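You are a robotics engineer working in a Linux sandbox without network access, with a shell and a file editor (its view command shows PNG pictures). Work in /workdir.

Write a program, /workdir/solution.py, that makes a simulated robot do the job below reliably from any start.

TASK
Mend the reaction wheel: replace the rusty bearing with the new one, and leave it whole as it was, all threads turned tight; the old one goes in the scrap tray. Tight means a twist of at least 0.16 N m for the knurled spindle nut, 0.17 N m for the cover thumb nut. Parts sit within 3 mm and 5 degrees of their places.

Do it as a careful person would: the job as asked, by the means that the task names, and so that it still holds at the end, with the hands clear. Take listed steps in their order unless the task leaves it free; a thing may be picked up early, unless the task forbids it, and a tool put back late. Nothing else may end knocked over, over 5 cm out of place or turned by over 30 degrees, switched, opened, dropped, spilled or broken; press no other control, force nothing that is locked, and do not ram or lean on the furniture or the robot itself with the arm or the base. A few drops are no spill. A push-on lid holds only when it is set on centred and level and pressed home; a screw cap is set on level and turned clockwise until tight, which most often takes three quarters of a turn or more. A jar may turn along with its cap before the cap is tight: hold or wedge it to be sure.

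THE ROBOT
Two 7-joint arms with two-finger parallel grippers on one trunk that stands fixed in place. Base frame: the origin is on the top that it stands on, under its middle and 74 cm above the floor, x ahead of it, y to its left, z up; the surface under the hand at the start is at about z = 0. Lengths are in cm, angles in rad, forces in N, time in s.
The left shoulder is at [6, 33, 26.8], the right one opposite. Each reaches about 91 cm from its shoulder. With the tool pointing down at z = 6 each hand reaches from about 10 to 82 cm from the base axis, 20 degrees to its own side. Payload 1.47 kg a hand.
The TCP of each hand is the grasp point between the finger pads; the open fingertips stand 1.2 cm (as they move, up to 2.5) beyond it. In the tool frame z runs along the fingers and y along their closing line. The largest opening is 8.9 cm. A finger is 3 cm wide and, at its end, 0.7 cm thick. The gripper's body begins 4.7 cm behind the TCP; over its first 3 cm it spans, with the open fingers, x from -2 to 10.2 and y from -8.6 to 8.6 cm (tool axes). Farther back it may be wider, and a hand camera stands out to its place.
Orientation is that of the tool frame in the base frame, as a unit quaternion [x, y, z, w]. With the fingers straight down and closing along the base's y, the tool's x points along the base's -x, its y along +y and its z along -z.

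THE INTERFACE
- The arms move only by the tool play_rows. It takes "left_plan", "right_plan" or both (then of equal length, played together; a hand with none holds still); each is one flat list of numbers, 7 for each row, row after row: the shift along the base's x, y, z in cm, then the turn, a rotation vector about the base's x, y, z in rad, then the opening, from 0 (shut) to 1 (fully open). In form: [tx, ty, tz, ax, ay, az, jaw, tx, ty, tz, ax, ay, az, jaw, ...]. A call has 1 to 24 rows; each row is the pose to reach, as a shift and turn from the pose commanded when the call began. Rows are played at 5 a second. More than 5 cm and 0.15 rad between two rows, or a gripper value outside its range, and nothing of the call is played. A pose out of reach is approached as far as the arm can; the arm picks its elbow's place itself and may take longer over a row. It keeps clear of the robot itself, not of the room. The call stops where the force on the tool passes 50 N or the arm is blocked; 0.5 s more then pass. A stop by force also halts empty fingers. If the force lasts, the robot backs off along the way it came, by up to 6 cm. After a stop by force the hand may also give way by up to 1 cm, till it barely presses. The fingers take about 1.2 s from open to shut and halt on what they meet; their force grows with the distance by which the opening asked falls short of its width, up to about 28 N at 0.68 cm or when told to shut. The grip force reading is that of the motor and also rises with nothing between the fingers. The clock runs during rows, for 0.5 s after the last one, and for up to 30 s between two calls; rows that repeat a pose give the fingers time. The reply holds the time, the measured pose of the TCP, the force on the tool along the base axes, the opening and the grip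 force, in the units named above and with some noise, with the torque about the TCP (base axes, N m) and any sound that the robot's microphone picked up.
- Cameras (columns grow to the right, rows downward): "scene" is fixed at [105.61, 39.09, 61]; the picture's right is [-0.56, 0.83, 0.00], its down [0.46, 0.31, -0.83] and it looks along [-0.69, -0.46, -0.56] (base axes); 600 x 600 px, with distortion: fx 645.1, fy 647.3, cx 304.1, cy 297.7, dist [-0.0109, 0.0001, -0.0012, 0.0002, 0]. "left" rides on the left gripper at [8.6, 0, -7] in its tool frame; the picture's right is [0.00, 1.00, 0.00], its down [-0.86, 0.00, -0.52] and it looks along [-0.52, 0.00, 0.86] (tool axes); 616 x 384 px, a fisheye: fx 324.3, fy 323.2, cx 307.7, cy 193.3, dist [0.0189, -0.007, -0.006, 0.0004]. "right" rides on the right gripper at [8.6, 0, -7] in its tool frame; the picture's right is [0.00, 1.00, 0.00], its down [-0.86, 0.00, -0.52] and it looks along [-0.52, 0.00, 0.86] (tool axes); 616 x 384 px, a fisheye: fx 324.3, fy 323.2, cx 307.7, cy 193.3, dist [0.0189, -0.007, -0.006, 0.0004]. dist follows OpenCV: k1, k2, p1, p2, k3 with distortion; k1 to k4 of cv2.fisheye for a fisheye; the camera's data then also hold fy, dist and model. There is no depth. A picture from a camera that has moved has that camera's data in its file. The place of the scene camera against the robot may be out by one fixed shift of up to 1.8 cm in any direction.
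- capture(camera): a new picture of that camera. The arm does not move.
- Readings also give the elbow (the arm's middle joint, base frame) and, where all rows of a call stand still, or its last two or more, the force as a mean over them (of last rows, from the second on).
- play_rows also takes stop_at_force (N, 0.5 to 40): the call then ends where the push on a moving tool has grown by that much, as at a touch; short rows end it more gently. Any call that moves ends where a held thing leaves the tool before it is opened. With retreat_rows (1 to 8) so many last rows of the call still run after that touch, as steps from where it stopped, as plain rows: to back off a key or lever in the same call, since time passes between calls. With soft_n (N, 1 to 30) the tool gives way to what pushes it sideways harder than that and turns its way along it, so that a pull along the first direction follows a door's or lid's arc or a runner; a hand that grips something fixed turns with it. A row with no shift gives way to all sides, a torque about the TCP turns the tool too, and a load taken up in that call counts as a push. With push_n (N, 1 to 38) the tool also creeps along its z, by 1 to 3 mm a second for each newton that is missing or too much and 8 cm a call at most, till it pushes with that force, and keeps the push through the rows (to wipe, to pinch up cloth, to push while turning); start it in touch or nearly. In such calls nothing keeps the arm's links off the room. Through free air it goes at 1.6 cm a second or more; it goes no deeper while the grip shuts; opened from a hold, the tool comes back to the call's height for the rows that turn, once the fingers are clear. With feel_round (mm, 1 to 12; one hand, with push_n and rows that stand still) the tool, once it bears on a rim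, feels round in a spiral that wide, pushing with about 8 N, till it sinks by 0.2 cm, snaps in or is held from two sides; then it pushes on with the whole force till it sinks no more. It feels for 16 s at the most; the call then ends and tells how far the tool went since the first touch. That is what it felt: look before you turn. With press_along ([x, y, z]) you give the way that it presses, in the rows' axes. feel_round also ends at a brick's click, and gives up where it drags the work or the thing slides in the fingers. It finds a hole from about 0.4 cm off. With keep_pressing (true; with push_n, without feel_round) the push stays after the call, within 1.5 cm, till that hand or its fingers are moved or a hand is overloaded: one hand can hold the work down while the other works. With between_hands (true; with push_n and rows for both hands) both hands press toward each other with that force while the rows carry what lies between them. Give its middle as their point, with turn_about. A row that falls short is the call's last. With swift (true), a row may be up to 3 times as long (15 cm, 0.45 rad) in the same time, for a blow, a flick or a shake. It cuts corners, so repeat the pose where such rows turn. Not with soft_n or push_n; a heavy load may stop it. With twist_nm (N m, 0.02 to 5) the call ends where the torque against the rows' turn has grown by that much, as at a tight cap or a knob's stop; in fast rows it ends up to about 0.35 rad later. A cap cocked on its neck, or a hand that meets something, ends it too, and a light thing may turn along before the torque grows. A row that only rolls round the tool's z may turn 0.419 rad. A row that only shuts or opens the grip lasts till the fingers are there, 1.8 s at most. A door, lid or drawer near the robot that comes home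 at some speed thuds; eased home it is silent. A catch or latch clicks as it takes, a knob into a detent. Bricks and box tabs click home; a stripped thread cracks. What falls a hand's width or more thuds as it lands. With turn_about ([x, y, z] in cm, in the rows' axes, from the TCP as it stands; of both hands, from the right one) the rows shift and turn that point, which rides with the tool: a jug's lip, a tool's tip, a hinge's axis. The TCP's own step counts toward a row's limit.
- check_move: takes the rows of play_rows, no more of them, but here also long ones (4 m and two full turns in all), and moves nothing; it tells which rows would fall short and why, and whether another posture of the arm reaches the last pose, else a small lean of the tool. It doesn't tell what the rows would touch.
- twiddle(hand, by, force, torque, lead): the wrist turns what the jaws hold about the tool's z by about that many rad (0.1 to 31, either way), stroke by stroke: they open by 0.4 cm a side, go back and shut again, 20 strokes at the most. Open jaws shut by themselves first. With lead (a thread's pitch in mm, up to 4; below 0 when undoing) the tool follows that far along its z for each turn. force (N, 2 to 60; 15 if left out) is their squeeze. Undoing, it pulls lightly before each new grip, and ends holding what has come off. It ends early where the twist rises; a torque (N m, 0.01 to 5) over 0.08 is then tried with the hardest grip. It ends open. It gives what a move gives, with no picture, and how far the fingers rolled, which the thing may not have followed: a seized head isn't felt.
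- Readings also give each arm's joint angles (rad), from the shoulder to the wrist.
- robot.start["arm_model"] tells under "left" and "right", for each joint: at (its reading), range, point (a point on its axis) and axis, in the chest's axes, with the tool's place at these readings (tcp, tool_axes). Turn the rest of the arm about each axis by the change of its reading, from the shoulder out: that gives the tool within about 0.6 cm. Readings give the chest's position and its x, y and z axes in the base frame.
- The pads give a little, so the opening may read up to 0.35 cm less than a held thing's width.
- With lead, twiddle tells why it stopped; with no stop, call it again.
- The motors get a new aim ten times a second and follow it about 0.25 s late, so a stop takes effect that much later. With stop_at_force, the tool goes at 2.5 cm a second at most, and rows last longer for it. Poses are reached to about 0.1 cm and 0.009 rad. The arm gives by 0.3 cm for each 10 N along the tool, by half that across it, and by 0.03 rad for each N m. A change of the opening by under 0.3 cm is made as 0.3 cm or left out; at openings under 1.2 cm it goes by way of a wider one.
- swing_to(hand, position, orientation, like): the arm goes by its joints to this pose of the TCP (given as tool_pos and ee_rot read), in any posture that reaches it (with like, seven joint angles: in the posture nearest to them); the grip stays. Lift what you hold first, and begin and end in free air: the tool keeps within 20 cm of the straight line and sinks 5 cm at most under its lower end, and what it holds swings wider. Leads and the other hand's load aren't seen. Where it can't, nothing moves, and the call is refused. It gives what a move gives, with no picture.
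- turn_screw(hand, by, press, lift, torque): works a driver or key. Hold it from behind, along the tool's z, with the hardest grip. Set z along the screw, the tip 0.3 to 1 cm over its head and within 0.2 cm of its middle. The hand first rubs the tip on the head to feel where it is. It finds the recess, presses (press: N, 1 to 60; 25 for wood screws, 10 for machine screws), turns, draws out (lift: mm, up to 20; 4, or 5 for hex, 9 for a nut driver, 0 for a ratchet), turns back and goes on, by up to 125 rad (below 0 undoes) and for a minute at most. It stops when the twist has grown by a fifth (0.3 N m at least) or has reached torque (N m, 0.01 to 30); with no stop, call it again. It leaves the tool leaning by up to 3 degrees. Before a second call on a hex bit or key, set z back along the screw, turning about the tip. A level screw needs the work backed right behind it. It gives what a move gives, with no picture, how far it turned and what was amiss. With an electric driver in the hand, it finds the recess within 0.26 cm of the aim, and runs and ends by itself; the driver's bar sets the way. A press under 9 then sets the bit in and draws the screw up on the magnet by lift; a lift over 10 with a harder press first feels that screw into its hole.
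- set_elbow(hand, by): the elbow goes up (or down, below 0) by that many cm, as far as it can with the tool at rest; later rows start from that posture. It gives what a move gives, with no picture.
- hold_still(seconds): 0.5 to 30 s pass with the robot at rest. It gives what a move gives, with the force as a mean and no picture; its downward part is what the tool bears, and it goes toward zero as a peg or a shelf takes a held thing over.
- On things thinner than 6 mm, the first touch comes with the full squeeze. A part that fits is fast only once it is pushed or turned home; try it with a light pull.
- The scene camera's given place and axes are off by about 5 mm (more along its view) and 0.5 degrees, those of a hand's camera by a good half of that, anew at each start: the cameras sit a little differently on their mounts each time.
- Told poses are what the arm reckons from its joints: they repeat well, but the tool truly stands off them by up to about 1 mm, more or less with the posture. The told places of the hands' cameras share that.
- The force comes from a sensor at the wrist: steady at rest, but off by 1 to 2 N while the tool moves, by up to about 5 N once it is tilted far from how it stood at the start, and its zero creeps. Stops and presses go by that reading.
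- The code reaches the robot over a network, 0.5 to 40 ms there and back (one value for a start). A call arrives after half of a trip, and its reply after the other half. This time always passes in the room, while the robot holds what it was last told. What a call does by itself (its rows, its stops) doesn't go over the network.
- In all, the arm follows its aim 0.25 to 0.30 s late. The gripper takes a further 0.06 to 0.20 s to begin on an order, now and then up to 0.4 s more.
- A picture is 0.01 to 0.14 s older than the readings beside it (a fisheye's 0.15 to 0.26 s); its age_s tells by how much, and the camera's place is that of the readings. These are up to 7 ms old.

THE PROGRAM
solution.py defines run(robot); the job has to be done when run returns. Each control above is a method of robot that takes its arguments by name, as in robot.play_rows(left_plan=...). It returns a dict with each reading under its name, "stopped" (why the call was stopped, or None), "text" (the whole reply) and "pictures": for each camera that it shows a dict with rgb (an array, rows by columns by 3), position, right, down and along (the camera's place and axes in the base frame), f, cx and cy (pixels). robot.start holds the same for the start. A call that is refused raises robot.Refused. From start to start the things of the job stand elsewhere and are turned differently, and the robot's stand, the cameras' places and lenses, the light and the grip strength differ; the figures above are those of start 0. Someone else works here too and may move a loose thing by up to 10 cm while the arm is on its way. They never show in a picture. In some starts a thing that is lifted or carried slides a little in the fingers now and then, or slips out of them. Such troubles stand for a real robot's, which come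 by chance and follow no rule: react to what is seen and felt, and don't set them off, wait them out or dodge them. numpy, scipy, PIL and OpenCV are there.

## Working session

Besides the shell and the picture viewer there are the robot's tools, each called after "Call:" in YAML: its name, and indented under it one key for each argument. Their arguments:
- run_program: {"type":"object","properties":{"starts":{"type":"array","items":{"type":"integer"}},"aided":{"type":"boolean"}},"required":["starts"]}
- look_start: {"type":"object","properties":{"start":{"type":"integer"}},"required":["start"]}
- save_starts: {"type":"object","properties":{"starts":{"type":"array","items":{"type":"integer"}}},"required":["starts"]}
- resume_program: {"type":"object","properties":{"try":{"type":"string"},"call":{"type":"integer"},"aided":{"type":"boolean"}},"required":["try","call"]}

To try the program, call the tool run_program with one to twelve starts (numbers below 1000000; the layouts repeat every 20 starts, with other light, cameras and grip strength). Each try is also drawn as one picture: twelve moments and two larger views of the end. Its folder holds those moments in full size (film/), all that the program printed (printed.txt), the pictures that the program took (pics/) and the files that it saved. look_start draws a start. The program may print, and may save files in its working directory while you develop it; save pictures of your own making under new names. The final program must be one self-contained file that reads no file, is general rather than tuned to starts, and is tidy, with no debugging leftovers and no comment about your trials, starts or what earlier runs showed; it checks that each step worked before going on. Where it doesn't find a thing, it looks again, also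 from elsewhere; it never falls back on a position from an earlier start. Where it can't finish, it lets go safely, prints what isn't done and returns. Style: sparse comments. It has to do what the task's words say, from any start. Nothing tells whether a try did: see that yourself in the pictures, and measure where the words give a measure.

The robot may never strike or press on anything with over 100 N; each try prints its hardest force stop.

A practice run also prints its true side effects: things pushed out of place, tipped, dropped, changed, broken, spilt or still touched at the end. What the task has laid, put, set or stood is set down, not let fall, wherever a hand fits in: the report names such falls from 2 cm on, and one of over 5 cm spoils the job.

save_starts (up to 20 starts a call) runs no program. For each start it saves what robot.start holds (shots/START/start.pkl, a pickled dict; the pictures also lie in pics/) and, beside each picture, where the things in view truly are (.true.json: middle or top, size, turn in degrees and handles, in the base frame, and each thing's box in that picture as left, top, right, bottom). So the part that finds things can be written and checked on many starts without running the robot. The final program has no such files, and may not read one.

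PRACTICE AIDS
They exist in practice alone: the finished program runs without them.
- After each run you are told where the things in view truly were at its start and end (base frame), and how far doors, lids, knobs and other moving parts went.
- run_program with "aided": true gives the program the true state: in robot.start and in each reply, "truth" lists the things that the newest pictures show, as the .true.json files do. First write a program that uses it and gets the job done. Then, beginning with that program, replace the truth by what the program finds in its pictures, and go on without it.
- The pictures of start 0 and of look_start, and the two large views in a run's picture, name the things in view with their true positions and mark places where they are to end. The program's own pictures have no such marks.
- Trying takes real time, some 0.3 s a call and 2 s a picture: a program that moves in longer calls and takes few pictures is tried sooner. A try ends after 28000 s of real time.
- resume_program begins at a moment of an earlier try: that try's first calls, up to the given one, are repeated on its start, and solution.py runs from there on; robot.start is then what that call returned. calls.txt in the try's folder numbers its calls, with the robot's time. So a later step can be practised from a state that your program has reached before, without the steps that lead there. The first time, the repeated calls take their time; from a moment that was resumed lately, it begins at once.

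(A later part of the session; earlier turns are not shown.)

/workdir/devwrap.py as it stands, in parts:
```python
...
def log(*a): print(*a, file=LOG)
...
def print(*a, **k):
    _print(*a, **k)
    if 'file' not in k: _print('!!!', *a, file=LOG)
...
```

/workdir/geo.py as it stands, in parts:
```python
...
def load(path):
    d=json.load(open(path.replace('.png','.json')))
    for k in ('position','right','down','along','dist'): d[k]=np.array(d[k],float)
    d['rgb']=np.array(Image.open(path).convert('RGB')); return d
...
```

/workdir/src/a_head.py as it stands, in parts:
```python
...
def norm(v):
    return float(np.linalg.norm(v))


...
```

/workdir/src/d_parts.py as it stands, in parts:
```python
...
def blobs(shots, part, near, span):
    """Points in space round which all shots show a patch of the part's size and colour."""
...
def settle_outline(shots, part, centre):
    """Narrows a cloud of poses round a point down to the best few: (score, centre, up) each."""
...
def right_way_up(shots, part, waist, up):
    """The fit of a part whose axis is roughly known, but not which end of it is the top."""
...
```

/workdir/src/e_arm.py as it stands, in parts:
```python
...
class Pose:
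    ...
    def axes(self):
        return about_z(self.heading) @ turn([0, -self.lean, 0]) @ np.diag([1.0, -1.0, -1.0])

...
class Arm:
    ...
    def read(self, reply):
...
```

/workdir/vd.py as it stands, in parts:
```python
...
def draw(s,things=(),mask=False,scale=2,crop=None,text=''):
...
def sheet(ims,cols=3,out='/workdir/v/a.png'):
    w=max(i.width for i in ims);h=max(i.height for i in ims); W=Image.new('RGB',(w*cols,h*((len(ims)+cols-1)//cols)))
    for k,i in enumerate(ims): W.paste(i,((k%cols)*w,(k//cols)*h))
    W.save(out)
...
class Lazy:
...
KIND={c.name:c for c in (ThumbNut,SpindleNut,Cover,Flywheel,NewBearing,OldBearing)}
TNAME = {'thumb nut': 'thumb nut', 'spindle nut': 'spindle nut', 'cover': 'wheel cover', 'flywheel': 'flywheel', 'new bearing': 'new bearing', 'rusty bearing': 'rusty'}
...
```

View /workdir/v/a.png

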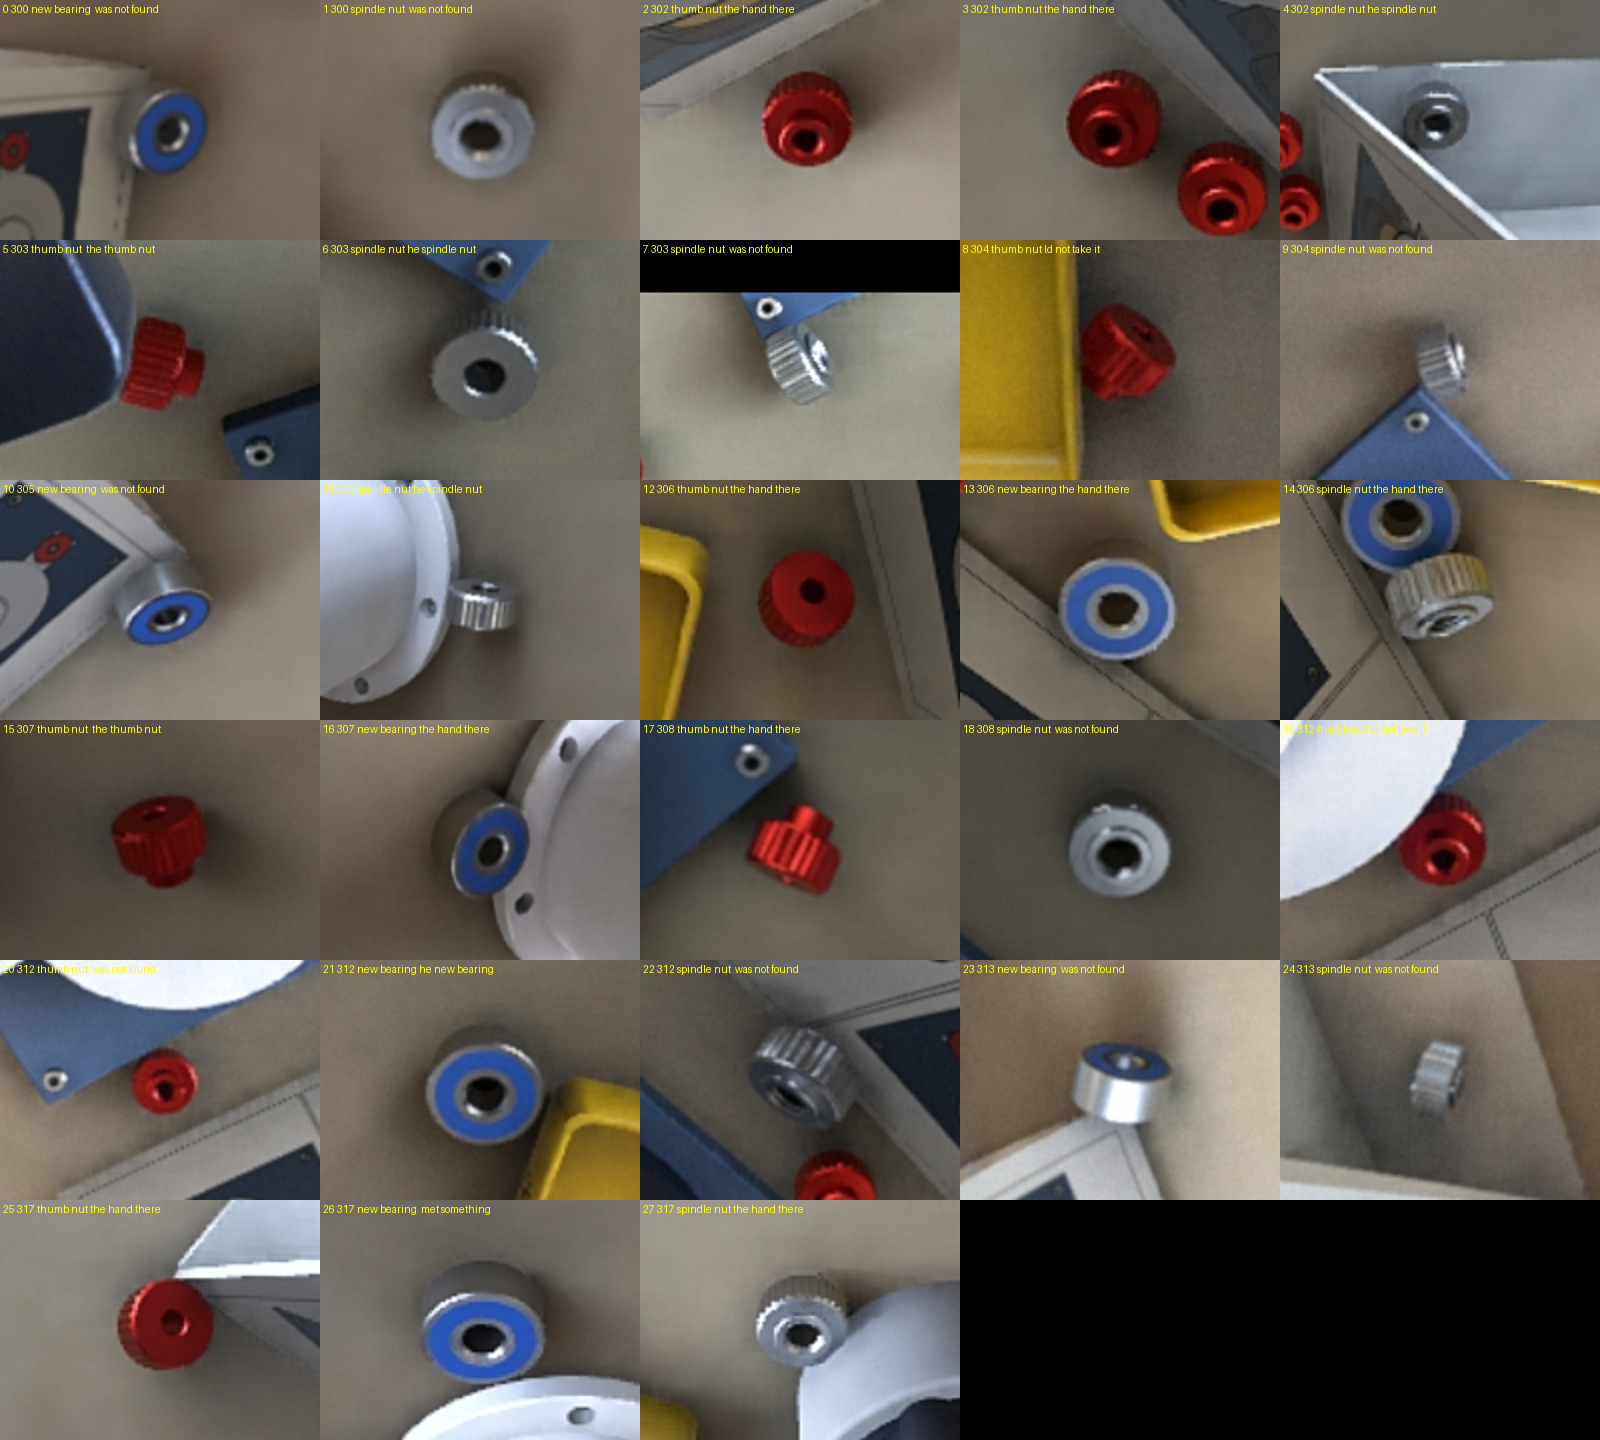

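```bash
cd /workdir; cat > cs.py <<'E'
import sys,pickle
import numpy as np
cases=pickle.load(open('/tmp/cases39.pkl','rb'))
for i in map(int,sys.argv[2:]):
    c=cases[i]; n=0; k=0; print('==',i,c['run'])
    for l in open('/workdir/runs/'+c['run']+'/log.txt'):
        if l[0].isdigit(): n=int(l.split()[0]); continue
        if c['a']<n<=c['b'] and k<int(sys.argv[1]): print(n,l.strip()[:140]); k+=1
E
python3 cs.py 9 1 18 7 9 20 23 0 6 21; cat src/b_sight.py
```

```text
== 1 039_start300
3162 === STEP take spindle nut call 3162 real 4127 cpu 321
3174 fallen spindle nut shot 378 n 3 span 16 at [17.79 -6.46 0.75] tilt 180 sup 0.48 err [0.09 0.14 -0.05] yaw -44.0 tilt 180
3186 fallen spindle nut shot 381 n 3 span 2.42 at [17.84 -6.56 0.75] tilt 180 sup 0.47 err [0.14 0.04 -0.05] yaw -44.0 tilt 180
3216 fallen spindle nut shot 384 n 3 span 2.42 NONE err [0.16 -0.20 0.62] yaw -8.0 tilt 90 BAD
3216 sight spindle nut shot 384 span 3 NONE err [0.16 -0.20 0.62] yaw -8.0 tilt 90 BAD
3229 sight spindle nut shot 387 span 0.4 NONE err [-6.74 -16.97 5.60] yaw -8.0 tilt 90 BAD
3229 fallen spindle nut shot 387 n 3 span 16 NONE err [-6.74 -16.97 -0.65] yaw -8.0 tilt 90 BAD
3229 sight spindle nut shot 387 span 16 NONE err [-6.74 -16.97 -0.65] yaw -8.0 tilt 90 BAD
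3241 sight spindle nut shot 390 span 0.4 NONE err [-6.74 -16.97 5.60] yaw -8.0 tilt 90 BAD
== 18 039_start308
2922 === STEP take spindle nut call 2922 real 3939 cpu 255
2934 sight spindle nut shot 324 span 0.4 NONE err [3.85 12.87 6.20] yaw -75.0 tilt 180 BAD
2934 fallen spindle nut shot 324 n 3 span 16 at [51.56 -8.87 0.75] tilt 0 sup 0.61 err [-0.04 0.13 -0.05] yaw -75.0 tilt 180
2946 fallen spindle nut shot 327 n 3 span 2.42 at [51.55 -8.88 0.75] tilt 180 sup 0.53 err [-0.05 0.12 -0.05] yaw -75.0 tilt 180
2982 fallen spindle nut shot 330 n 3 span 2.42 NONE err [0.05 -0.27 0.62] yaw 172.0 tilt 90 BAD
2982 sight spindle nut shot 330 span 3 NONE err [0.05 -0.27 0.62] yaw 172.0 tilt 90 BAD
2995 sight spindle nut shot 333 span 0.4 NONE err [-6.85 -16.53 5.60] yaw 172.0 tilt 90 BAD
2995 fallen spindle nut shot 333 n 3 span 16 NONE err [-6.85 -16.53 -0.65] yaw 172.0 tilt 90 BAD
2995 sight spindle nut shot 333 span 16 NONE err [-6.85 -16.53 -0.65] yaw 172.0 tilt 90 BAD
== 7 039_start303
2160 === STEP take spindle nut call 2160 real 2987 cpu 227
2172 fallen spindle nut shot 265 n 3 span 16 NONE err [9.64 3.20 -0.65] yaw 1.0 tilt 90 BAD
2172 sight spindle nut shot 265 span 16 NONE err [9.64 3.20 -0.65] yaw 1.0 tilt 90 BAD
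2184 sight spindle nut shot 268 span 0.4 NONE err [-7.96 7.74 5.60] yaw 1.0 tilt 90 BAD
2184 fallen spindle nut shot 268 n 3 span 28 NONE err [9.64 3.20 -0.65] yaw 1.0 tilt 90 BAD
2184 sight spindle nut shot 268 span 28 NONE err [9.64 3.20 -0.65] yaw 1.0 tilt 90 BAD
2196 sight spindle nut shot 271 span 0.4 NONE err [-7.96 7.74 5.60] yaw 1.0 tilt 90 BAD
2196 fallen spindle nut shot 271 n 3 span 45 at [-9.93 1.57 6.09] tilt 90 sup 0.37 err [-39.33 -1.13 4.69] yaw 1.0 tilt 90 BAD
2245 sight spindle nut shot 271 span 45 NONE err [-7.96 7.74 -0.65] yaw 1.0 tilt 90 BAD
== 9 039_start304
1896 === STEP take spindle nut call 1896 real 2609 cpu 168
1908 sight spindle nut shot 194 span 0.4 NONE err [-2.58 -12.35 5.60] yaw 111.0 tilt 90 BAD
1908 fallen spindle nut shot 194 n 3 span 16 NONE err [0.44 -0.59 -0.65] yaw 111.0 tilt 90 BAD
1908 sight spindle nut shot 194 span 16 NONE err [0.44 -0.59 -0.65] yaw 111.0 tilt 90 BAD
1921 sight spindle nut shot 197 span 0.4 NONE err [-2.58 -12.35 5.60] yaw 111.0 tilt 90 BAD
1921 fallen spindle nut shot 197 n 3 span 28 NONE err [0.44 -0.59 -0.65] yaw 111.0 tilt 90 BAD
1921 sight spindle nut shot 197 span 28 NONE err [0.44 -0.59 -0.65] yaw 111.0 tilt 90 BAD
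1933 sight spindle nut shot 200 span 0.4 NONE err [-2.58 -12.35 5.60] yaw 111.0 tilt 90 BAD
1933 fallen spindle nut shot 200 n 3 span 45 NONE err [-2.58 -12.35 -0.65] yaw 111.0 tilt 90 BAD
== 20 039_start312
524 === STEP take thumb nut call 524 real 942 cpu 81
536 sight thumb nut shot 81 span 0.4 NONE err [-2.20 7.95 5.60] yaw -178.0 tilt 180 BAD
536 fallen thumb nut shot 81 n 3 span 16 NONE err [-1.32 -0.35 0.00] yaw -178.0 tilt 180 BAD
536 sight thumb nut shot 81 span 16 NONE err [-1.32 -0.35 0.00] yaw -178.0 tilt 180 BAD
548 sight thumb nut shot 84 span 0.4 NONE err [-2.20 7.95 5.60] yaw -178.0 tilt 180 BAD
548 fallen thumb nut shot 84 n 3 span 28 NONE err [-1.32 -0.35 0.00] yaw -178.0 tilt 180 BAD
548 sight thumb nut shot 84 span 28 NONE err [-1.32 -0.35 0.00] yaw -178.0 tilt 180 BAD
560 sight thumb nut shot 87 span 0.4 NONE err [-2.20 7.95 5.60] yaw -178.0 tilt 180 BAD
560 fallen thumb nut shot 87 n 3 span 45 NONE err [4.60 7.94 0.00] yaw -178.0 tilt 180 BAD
== 23 039_start313
3052 === STEP take new bearing call 3052 real 3926 cpu 264
3064 fallen new bearing shot 319 n 3 span 16 NONE err [-1.36 -2.57 -0.90] yaw -95.0 tilt 90 BAD
3064 sight new bearing shot 319 span 16 NONE err [-1.36 -2.57 -0.90] yaw -95.0 tilt 90 BAD
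3076 sight new bearing shot 322 span 0.4 NONE err [1.58 19.85 2.10] yaw -95.0 tilt 90 BAD
3076 fallen new bearing shot 322 n 3 span 28 at [20.62 7.65 4.43] tilt 71 sup 0.32 err [-0.28 13.95 2.83] yaw -95.0 tilt 90 BAD
3088 fallen new bearing shot 325 n 3 span 2.48 NONE err [-0.28 13.95 3.53] yaw -95.0 tilt 90 BAD
3088 sight new bearing shot 325 span 3 NONE err [-0.28 13.95 3.53] yaw -95.0 tilt 90 BAD
3088 sight new bearing shot 325 span 28 NONE err [-1.36 -2.57 -0.90] yaw -95.0 tilt 90 BAD
3100 sight new bearing shot 328 span 0.4 NONE err [1.58 19.85 2.10] yaw -95.0 tilt 90 BAD
== 0 039_start300
2808 === STEP take new bearing call 2808 real 3613 cpu 246
2820 fallen new bearing shot 307 n 3 span 16 NONE err [3.45 3.91 -0.90] yaw -18.0 tilt 40 BAD
2820 sight new bearing shot 307 span 16 NONE err [3.45 3.91 -0.90] yaw -18.0 tilt 40 BAD
2832 sight new bearing shot 310 span 0.4 NONE err [11.46 18.93 2.10] yaw -18.0 tilt 40 BAD
2832 fallen new bearing shot 310 n 3 span 28 NONE err [3.45 3.91 -0.90] yaw -18.0 tilt 40 BAD
2832 sight new bearing shot 310 span 28 NONE err [3.45 3.91 -0.90] yaw -18.0 tilt 40 BAD
2844 sight new bearing shot 313 span 0.4 NONE err [11.46 18.93 2.10] yaw -18.0 tilt 40 BAD
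2844 fallen new bearing shot 313 n 3 span 45 NONE err [11.46 18.93 -0.90] yaw -18.0 tilt 40 BAD
2844 sight new bearing shot 313 span 45 at [44.27 -14.89 -0.00] yaw 0.0 sup 0.40 n 216 err [0.07 0.21 -0.90] yaw -18.0 tilt 40 BAD
== 6 039_start303
2077 === STEP take spindle nut call 2077 real 2900 cpu 218
2089 sight spindle nut shot 251 span 0.4 NONE err [-7.06 10.74 6.20] yaw -55.0 tilt 0 BAD
2089 fallen spindle nut shot 251 n 3 span 16 at [28.67 -0.30 0.75] tilt 0 sup 0.58 err [0.17 -0.00 -0.05] yaw -55.0 tilt 0
2101 fallen spindle nut shot 254 n 3 span 2.42 at [28.73 -0.38 0.75] tilt 0 sup 0.36 err [0.23 -0.08 -0.05] yaw -55.0 tilt 0
2107 sight spindle nut shot 255 span 1.5 at [28.66 -0.30 0.00] yaw -0.0 sup 0.71 n 63 err [0.16 0.00 -0.05] yaw -55.0 tilt 0
2113 !!! the fingers missed the spindle nut
2128 sight spindle nut shot 258 span 0.4 NONE err [-1.36 13.84 6.20] yaw -55.0 tilt 0 BAD
2128 fallen spindle nut shot 258 n 3 span 16 at [22.92 -3.43 0.75] tilt 0 sup 0.59 err [0.12 -0.03 -0.05] yaw -55.0 tilt 0
2140 fallen spindle nut shot 261 n 3 span 2.42 at [22.95 -3.48 0.75] tilt 0 sup 0.55 err [0.15 -0.08 -0.05] yaw -55.0 tilt 0
== 21 039_start312
828 === STEP take new bearing call 828 real 1455 cpu 156
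840 fallen new bearing shot 148 n 3 span 16 at [21.49 -1.18 0.70] tilt 0 sup 0.71 err [-0.01 -0.08 0.00] yaw 5.0 tilt 0
852 fallen new bearing shot 151 n 3 span 2.48 at [21.49 -1.17 0.70] tilt 0 sup 0.68 err [-0.01 -0.07 0.00] yaw 5.0 tilt 0
858 sight new bearing shot 152 span 1.5 at [21.45 -1.16 0.00] yaw -0.0 sup 0.64 n 139 err [-0.05 -0.06 0.00] yaw 5.0 tilt 0
864 !!! the fingers missed the new bearing
879 fallen new bearing shot 155 n 3 span 16 at [15.31 6.33 0.70] tilt 0 sup 0.65 err [0.01 -0.07 0.00] yaw 0.0 tilt 0
891 fallen new bearing shot 158 n 3 span 2.48 at [15.31 6.37 0.70] tilt 0 sup 0.61 err [0.01 -0.03 0.00] yaw 0.0 tilt 0
897 sight new bearing shot 159 span 1.5 at [15.28 6.34 -0.00] yaw 0.0 sup 0.59 n 139 err [-0.02 -0.06 -0.00] yaw 0.0 tilt 0
903 !!! XX ok new bearing 79
def finger_reach(width):
    """How far the fingertips stand beyond the TCP at this opening."""
    return 2.5 - 0.0165 * width ** 2


def sample(image, uv):
    """Bilinear look-up of an image at an array of pixel positions."""
    flat = uv.reshape(-1, 2).astype(np.float32)
    grid = np.resize(flat, (len(flat) // 1024 + 1, 1024, 2))
    out = cv2.remap(image, grid, None, cv2.INTER_LINEAR, borderMode=cv2.BORDER_REPLICATE)
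    return out.reshape((-1,) + image.shape[2:])[:len(flat)].reshape(uv.shape[:-1] + image.shape[2:])


class Shot:
    """A hand camera picture. `mount` is that camera's shared pose correction (shift, turn)."""

    def __init__(self, picture, tool_place, tool_axes, width, mount):
        self.rgb = np.asarray(picture["rgb"])
        self.told_eye = np.array(picture["position"], float)
        self.axes = np.array([picture["right"], picture["down"], picture["along"]], float)
        self.focus = np.array([picture["f"], picture["fy"]])
        self.middle = np.array([picture["cx"], picture["cy"]])
        self.dist = np.array(picture["dist"], float)
        self.tool_place, self.tool_axes, self.width, self.mount = tool_place, tool_axes, width, mount
        self.screen = None
        self.tone = cv2.GaussianBlur(np.log(self.rgb.astype(np.float32) + 15), (0, 0), 0.8)

    @property
    def eye(self):
        return self.told_eye + self.mount[:3] @ self.axes

    def project(self, points, mount=None):
        mount = self.mount if mount is None else mount
        q = ((points - self.told_eye) @ self.axes.T - mount[:3]) @ turn(mount[3:])
        off_axis = np.hypot(q[..., 0], q[..., 1]) + 1e-9
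        angle = np.minimum(np.arctan2(off_axis, q[..., 2]), 1.4)
        bent = angle * np.polyval([*self.dist[::-1], 1.0], angle * angle)
        return self.middle + self.focus * q[..., :2] * (bent / off_axis)[..., None]

    def shows(self, points, uv):
        """Which points are inside the picture and not behind the fingers or the leaflet."""
        rows, cols = self.rgb.shape[:2]
        seen = (uv[..., 0] > 3) & (uv[..., 0] < cols - 4) & (uv[..., 1] > 3) & (uv[..., 1] < rows - 4)
        low = seen & (uv[..., 1] > 0.5 * rows)
        eye = (self.eye - self.tool_place) @ self.tool_axes
        way = (points[low] - self.eye) @ self.tool_axes
        mirror = np.where(way[:, 1:2] < 0, [1, -1, 1], [1, 1, 1])
        eye, way = eye * mirror, way * mirror
        way[np.abs(way) < 1e-9] = 1e-9
        half, tip = self.width / 2, finger_reach(self.width)
        hidden = np.zeros(len(way), bool)
        for box in (((-1.6, half - 0.12, tip - 5.0), (1.6, half + 0.9, tip + 0.2)),
                    ((-1.7, half + 0.3, tip - 6.0), (1.7, half + 1.5, tip - 1.0)),
                    ((-2.0, half + 0.3, -8.0), (2.0, half + 2.2, tip - 4.0)),
                    ((-2.0, 1.2, -8.0), (2.0, 6.6, tip - 5.6))):
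            ends = (np.array(box)[:, None] - eye) / way
            hidden |= ends.min(0).max(1) < np.minimum(ends.max(0).min(1), 1.0)
        seen[low] = ~hidden
        return seen & ~self.screen.hides(self.eye, points) if self.screen else seen

    def nearest_edges(self, uv, normals, reach):
        """Offset along each normal to the likeliest edge, and how clear that edge is (0 to 1)."""
        steps = np.arange(-reach - 1.5, reach + 1.6, 0.5)
        line = uv[:, None] + normals[:, None] * steps[:, None]
        side = normals[:, None, ::-1] * [1, -1]
        left, mid, right = (sample(self.tone, line + side * k) for k in (-1.2, 0, 1.2))
        profile = (left + mid + right) / 3
        across = np.linalg.norm(profile[:, 4:] - profile[:, :-4], axis=2) / 2
        along = np.linalg.norm(left - right, axis=2)[:, 2:-2] / 2.4
        steps = steps[3:-3]
        before, here, after = across[:, :-2], across[:, 1:-1], across[:, 2:]
        clear = here ** 2 / (here ** 2 + 4 * along[:, 1:-1] ** 2 + 0.025 ** 2)
        merit = clear * here ** 0.4 * np.exp(-0.7 * (steps / reach) ** 2)
        merit[(here < before) | (here < after)] = 0
        pick = np.arange(len(uv)), merit.argmax(1)
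        bend = np.minimum(before[pick] - 2 * here[pick] + after[pick], -1e-6)
        offset = steps[pick[1]] + np.clip(0.25 * (before[pick] - after[pick]) / bend, -0.25, 0.25)
        return offset, np.where(merit[pick] > 0, clear[pick], 0.0)


class Shape:
    """The edges of a thing in its own frame.

    solids: upright cylinders (x, y, radius, bottom, top); circles: (x, y, radius, z); lines: end pairs;
    flanks: whether the sides of the solids count as edges.
    """

    def __init__(self, solids=(), circles=(), lines=(), spacing=0.3, flanks=False):
        self.solids, self.circles, self.lines = list(solids), list(circles), list(lines)
        self.spacing, self.flanks = spacing, flanks

    def line(self, a, b):
        a, b = np.array(a, float), np.array(b, float)
        count = max(2, round(norm(b - a) / self.spacing))
        share = (np.arange(count)[:, None] + 0.5) / count
        return a + (b - a) * share, np.tile((b - a) / norm(b - a), (count, 1))

    def circle(self, x, y, radius, z):
        angle = np.linspace(0, 2 * PI, int(np.clip(2 * PI * radius / self.spacing, 20, 72)), endpoint=False)
        cos, sin, nil = np.cos(angle), np.sin(angle), np.zeros_like(angle)
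        return np.c_[x + radius * cos, y + radius * sin, nil + z], np.c_[-sin, cos, nil]

    def edges(self, eye):
        """Edge points and their directions, as far as the thing itself does not hide them."""
        pieces = [self.circle(*c) for c in self.circles] + [self.line(*ends) for ends in self.lines]
        for x, y, radius, bottom, top in self.solids * self.flanks:
            away = gap(eye, (x, y))
            for side in EITHER * (away > 3 * radius and top - bottom > 0.5):
                foot = (x, y, 0) + radius * ray(bearing_of(eye[:2] - (x, y)) + side * math.acos(radius / away))
                pieces.append(self.line(at(foot, bottom), at(foot, top)))
        points, ways = (np.concatenate(column) for column in zip(*pieces))
        sight = eye - points
        sight[np.abs(sight) < 1e-9] = 1e-9
        free = np.ones(len(points), bool)
        for x, y, radius, bottom, top in self.solids:
            span = np.sort((np.array([bottom + 0.04, top - 0.04]) - points[:, 2:]) / sight[:, 2:], axis=1)
            start, end = np.maximum(span[:, 0], 0), span[:, 1]
            off, flat = points[:, :2] - (x, y), sight[:, :2]
            closest = np.clip(-(off * flat).sum(1) / (flat * flat).sum(1), start, end)
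            free &= (end <= start) | (np.linalg.norm(off + flat * closest[:, None], axis=1) > radius - 0.02)
        return points[free], ways[free]


class Fit:
    """A shape's pose, fitted to the edges in some shots.

    leeway: how far the shift (3) and the turn (3) may stray from the guess; with 12 values the
    camera mount is fitted as well. `support` is the share of the visible edges that were found.
    """

    def __init__(self, shots, shape, place, axes, leeway, reaches=(5, 3, 2, 1.5)):
        self.guess = np.array(place, float), np.array(axes, float), shots[0].mount.copy()
        weight = 1 / np.maximum(leeway, 1e-4) ** 2
        state = np.zeros(len(weight))
        self.support, self.count = 0.0, 0
        for reach in reaches:
            pieces = [self.measure(shot, shape, state, reach) for shot in shots]
            slope, offset, clear = (np.concatenate(column) for column in zip(*pieces))
            if len(offset) < 12:
                break
            step = np.zeros_like(state)
            for scale in np.maximum(np.array([0.6, 0.4, 0.25, 0.2, 0.2]) * reach, 0.45):
                trust = clear / (1 + ((offset - slope @ step) / scale) ** 2) ** 2 * 0.5
                step = np.linalg.solve(slope.T @ (slope * trust[:, None]) + np.diag(weight),
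                                       slope.T @ (trust * offset) - weight * state)
            state += step
            self.support = float(np.mean(clear * (np.abs(offset - slope @ step) < 0.9)))
            self.count = len(offset)
        self.place, self.axes, self.mount = self.pose(state)
        self.yaw = bearing_of(self.axes[:, 0])
        self.tilt = math.acos(np.clip(self.axes[2, 2], -1, 1))

    def pose(self, state):
        place, axes, mount = self.guess
        return place + state[:3], turn(state[3:6]) @ axes, mount + state[6:] if len(state) > 6 else None

    def measure(self, shot, shape, state, reach):
        place, axes, mount = self.pose(state)
        local, ways = shape.edges((shot.eye - place) @ axes)
        points = place + local @ axes.T
        uv = shot.project(points, mount)
        seen = shot.shows(points, uv)
        local, ways, points, uv = local[seen], ways[seen], points[seen], uv[seen]
        if not len(uv):
            return np.zeros((0, len(state))), np.zeros(0), np.zeros(0)
        normals = (shot.project(points + 0.01 * ways @ axes.T, mount) - uv)[:, ::-1] * [1, -1]
        normals /= np.linalg.norm(normals, axis=1, keepdims=True) + 1e-12
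        slope = []
        for nudge in np.eye(len(state)) * 1e-4:
            place, axes, mount = self.pose(state + nudge)
            slope.append(((shot.project(place + local @ axes.T, mount) - uv) * normals).sum(1) / 1e-4)
        return (np.array(slope).T, *shot.nearest_edges(uv, normals, reach))
```

```bash
cd /workdir; cat t25.py; cat > t31.py <<'E'
exec(open('/workdir/vd.py').read())
ims=[]
for run,k,name in [('039_start300',384,'spindle nut'),('039_start300',387,'spindle nut'),('039_start308',330,'spindle nut'),('039_start308',333,'spindle nut'),('039_start303',265,'spindle nut'),('039_start304',194,'spindle nut'),('039_start312',81,'thumb nut'),('039_start313',319,'new bearing'),('039_start300',307,'new bearing'),('039_start305',322,'new bearing')]:
    L=Lazy(run); S=L[k-2:k+1]; part=KIND[name]()
    T=[t for s in S for t in s.meta['truth'] if TNAME[name] in t['name'] and 'centre' in t and t['tilt']>20]; t=T[-1]; c=np.array(t['centre'])
    B=blobs(S,part,c,16); rank=[i for i,b in enumerate(B) if norm(b-c)<1.5]
    print(run,k,name,c,t['tilt'],'blobs',len(B),'rank',rank,[B[i]-c for i in rank[:1]])
    for p in [B[i] for i in rank[:1]]+[c]:
        score,centre,up=settle_outline(S,part,p)
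        fit=right_way_up(S,part,centre+(part.waist-part.height/2)*up,up)
        print('    score %.2f'%score,centre-c,up,'fit sup %.2f'%fit.support,fit.place+fit.axes[:,2]*part.height/2-c,'tilt %.0f'%math.degrees(fit.tilt))
    ims+=[draw(s,[(part.body,fit.place,fit.axes)],scale=3,crop=240,text=run[-3:]+' %d'%k) for s in S]
sheet(ims,6)
E
timeout 550 python3 t31.py
```

```text
from vd import *
import re
out={}; pat=sys.argv[1:] or ['028_*','027_*','023_*','026_*']
for run in sorted(d.split('/')[-1] for p in pat for d in glob.glob('runs/'+p)):
    try: S=load_run(run)
    except Exception: continue
    seen={}
    for l in open(f'runs/{run}/log.txt'):
        m=re.match(r' +fallen (.*) shot (\d+) n (\d+) span (\S+) ',l)
        if not m: continue
        name,k,n,span=m[1],int(m[2]),int(m[3]),float(m[4])
        if span>17 or k>=len(S): continue
        eye=np.mean([q['eye'] for q in S.M[k-n+1:k+1]],0)
        T=[t for q in S.M[k-n+1:k+1] for t in q['truth'] or [] if TNAME[name] in t['name'] and 'centre' in t]
        if not T: continue
        t=min(T,key=lambda t:gap(t['centre'],eye)-5*(t['tilt']>5)); c=np.array(t['centre'])
        key=(name,span<5,tuple((c[:2]/2).round(0)),t['tilt']//20)
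        if key in seen or gap(c,eye)>span+4: continue
        seen[key]=1; part=KIND[name](); shots=S[k-n+1:k+1]
        if None in shots: continue
        f=find_fallen(shots,part,c+(0.5,-0.4,0),2.5,lambda p:True)
        if f:
            part.rest_at(f); e=part.centre-c; dt=math.degrees(part.tilt)-t['tilt']
            if part.reversible: dt=min(abs(dt),abs(180-math.degrees(part.tilt)-t['tilt']))
            ok=norm(e[:2])<0.35 and abs(e[2])<0.4 and abs(dt)<14
        out.setdefault((name,span<5),[]).append((bool(f) and ok,'%s:%d t%d z%.1f'%(run[-3:],k,t['tilt'],c[2])+(' e%.1f,%.1f t%.0f s%.2f'%(norm(e[:2]),e[2],math.degrees(part.tilt),f.support) if f else ' none')))
for k,v in sorted(out.items()): print(k,'%d/%d'%(sum(a for a,_ in v),len(v)),' | '.join(b for a,b in v if not a))
039_start300 384 spindle nut [62.4 20.8  1.4] 90 blobs 52 rank [0, 4] [array([-0.04,  0.24,  0.1 ])]
    score 0.57 [0.275 0.27  0.117] [-0.759 -0.65   0.009] fit sup 0.20 [ 0.197  0.17  -0.041] tilt 5
    score 0.57 [0.273 0.3   0.125] [-0.734 -0.679 -0.   ] fit sup 0.18 [0.216 0.297 0.05 ] tilt 5
039_start300 387 spindle nut [62.4 20.8  1.4] 90 blobs 62 rank [0, 1, 4, 44] [array([ 0.24, -0.88,  0.8 ])]
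    score 0.45 [ 0.115  0.103 -0.03 ] [ 0.579 -0.8   -0.159] fit sup 0.28 [ 0.096  0.025 -0.12 ] tilt 2
    score 0.48 [-0.787 -0.104  0.325] [ 0.016 -0.812 -0.583] fit sup 0.27 [-0.844 -0.322  0.182] tilt 49
039_start308 330 spindle nut [62.3 20.4  1.4] 90 blobs 52 rank [0, 4] [array([-0.32,  0.24,  0.1 ])]
    score 0.55 [-0.107  0.108  0.183] [0.736 0.677 0.036] fit sup 0.22 [-0.083  0.201  0.04 ] tilt 2
    score 0.56 [0.073 0.298 0.074] [-0.736 -0.675  0.048] fit sup 0.23 [-0.066  0.202  0.01 ] tilt 4
039_start308 333 spindle nut [62.3 20.4  1.4] 90 blobs 56 rank [0, 4, 6] [array([-0.32,  0.52, -0.6 ])]
    score 0.51 [-0.344 -0.229 -0.29 ] [0.151 0.56  0.815] fit sup 0.33 [-0.277 -0.255 -0.312] tilt 33
    score 0.50 [-0.228 -0.217  0.011] [-0.694  0.666  0.272] fit sup 0.19 [-0.247 -0.238 -0.062] tilt 2
039_start303 265 spindle nut [29.4  2.7  1.4] 90 blobs 48 rank [2, 17, 19] [array([-0.88, -0.88, -0.6 ])]
    score 0.55 [-0.864 -0.497 -0.092] [-0.326  0.919  0.222] fit sup 0.22 [-0.98  -0.428 -0.121] tilt 3
    score 0.54 [-0.8   -0.457  0.055] [-0.32   0.914  0.249] fit sup 0.22 [-0.951 -0.239  0.116] tilt 100
039_start304 194 spindle nut [32.2 26.   1.4] 90 blobs 54 rank [0, 1, 15, 38, 53] [array([-0.88, -0.32, -0.6 ])]
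    score 0.53 [-0.193  0.054 -0.019] [ 0.92   0.388 -0.064] fit sup 0.39 [ 0.02   0.166 -0.054] tilt 89
    score 0.54 [0.026 0.058 0.057] [-0.935 -0.354 -0.021] fit sup 0.39 [-0.155  0.071 -0.072] tilt 90
039_start312 81 thumb nut [40.9 -4.3  1. ] 180 blobs 23 rank [0, 1, 3, 4, 7, 9] [array([-0.16,  0.08, -0.2 ])]
    score 0.87 [ 0.013 -0.01   0.129] [ 0.012 -0.064 -0.998] fit sup 0.58 [ 0.029 -0.027  0.007] tilt 176
    score 0.87 [0.041 0.003 0.046] [-0.044 -0.113 -0.993] fit sup 0.59 [ 0.029 -0.027  0.012] tilt 176
039_start313 319 new bearing [20.9 -6.3  1.6] 90 blobs 45 rank [9, 14] [array([ 0.  , -0.64, -0.8 ])]
    score 0.56 [ 0.074  0.078 -0.026] [-0.998  0.061 -0.021] fit sup 0.42 [ 0.047 -0.009 -0.042] tilt 89
    score 0.56 [0.063 0.058 0.012] [-0.997  0.061 -0.046] fit sup 0.42 [ 0.044 -0.017 -0.038] tilt 89
039_start300 307 new bearing [ 44.2 -15.1   1.6] 40 blobs 47 rank [0, 7] [array([ 0.32,  0.64, -0.1 ])]
    score 0.67 [ 0.959 -0.584  1.336] [0.955 0.256 0.149] fit sup 0.17 [ 0.892 -0.58   1.35 ] tilt 76
    score 0.64 [ 0.339 -0.622  1.145] [-0.963  0.062  0.261] fit sup 0.16 [ 0.368 -0.678  1.134] tilt 109
039_start305 322 new bearing [43.2  2.1  1.7] 133 blobs 43 rank [0] [array([-0.64,  0.  ,  0.5 ])]
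    score 0.68 [ 0.494 -0.7    0.592] [-0.24  -0.968 -0.073] fit sup 0.16 [ 0.594 -0.675  0.413] tilt 85
    score 0.67 [0.625 0.754 0.827] [-0.061 -0.99   0.131] fit sup 0.17 [0.502 0.793 0.902] tilt 177
```

View /workdir/v/a.png

```text
read_image /workdir/v/a.png failed: ret.returncode=1, ret.stderr=b'convert: the picture is 11088x5760 pixels; each side may be at most 4096\n'
```

```bash
cd /workdir; sed -i 's/^sheet(ims,6)/sheet([i if i.width==240 else i.resize((240,150)) for i in ims],6)/' t31.py; timeout 550 python3 t31.py >/dev/null; echo done
```

```text
done
```

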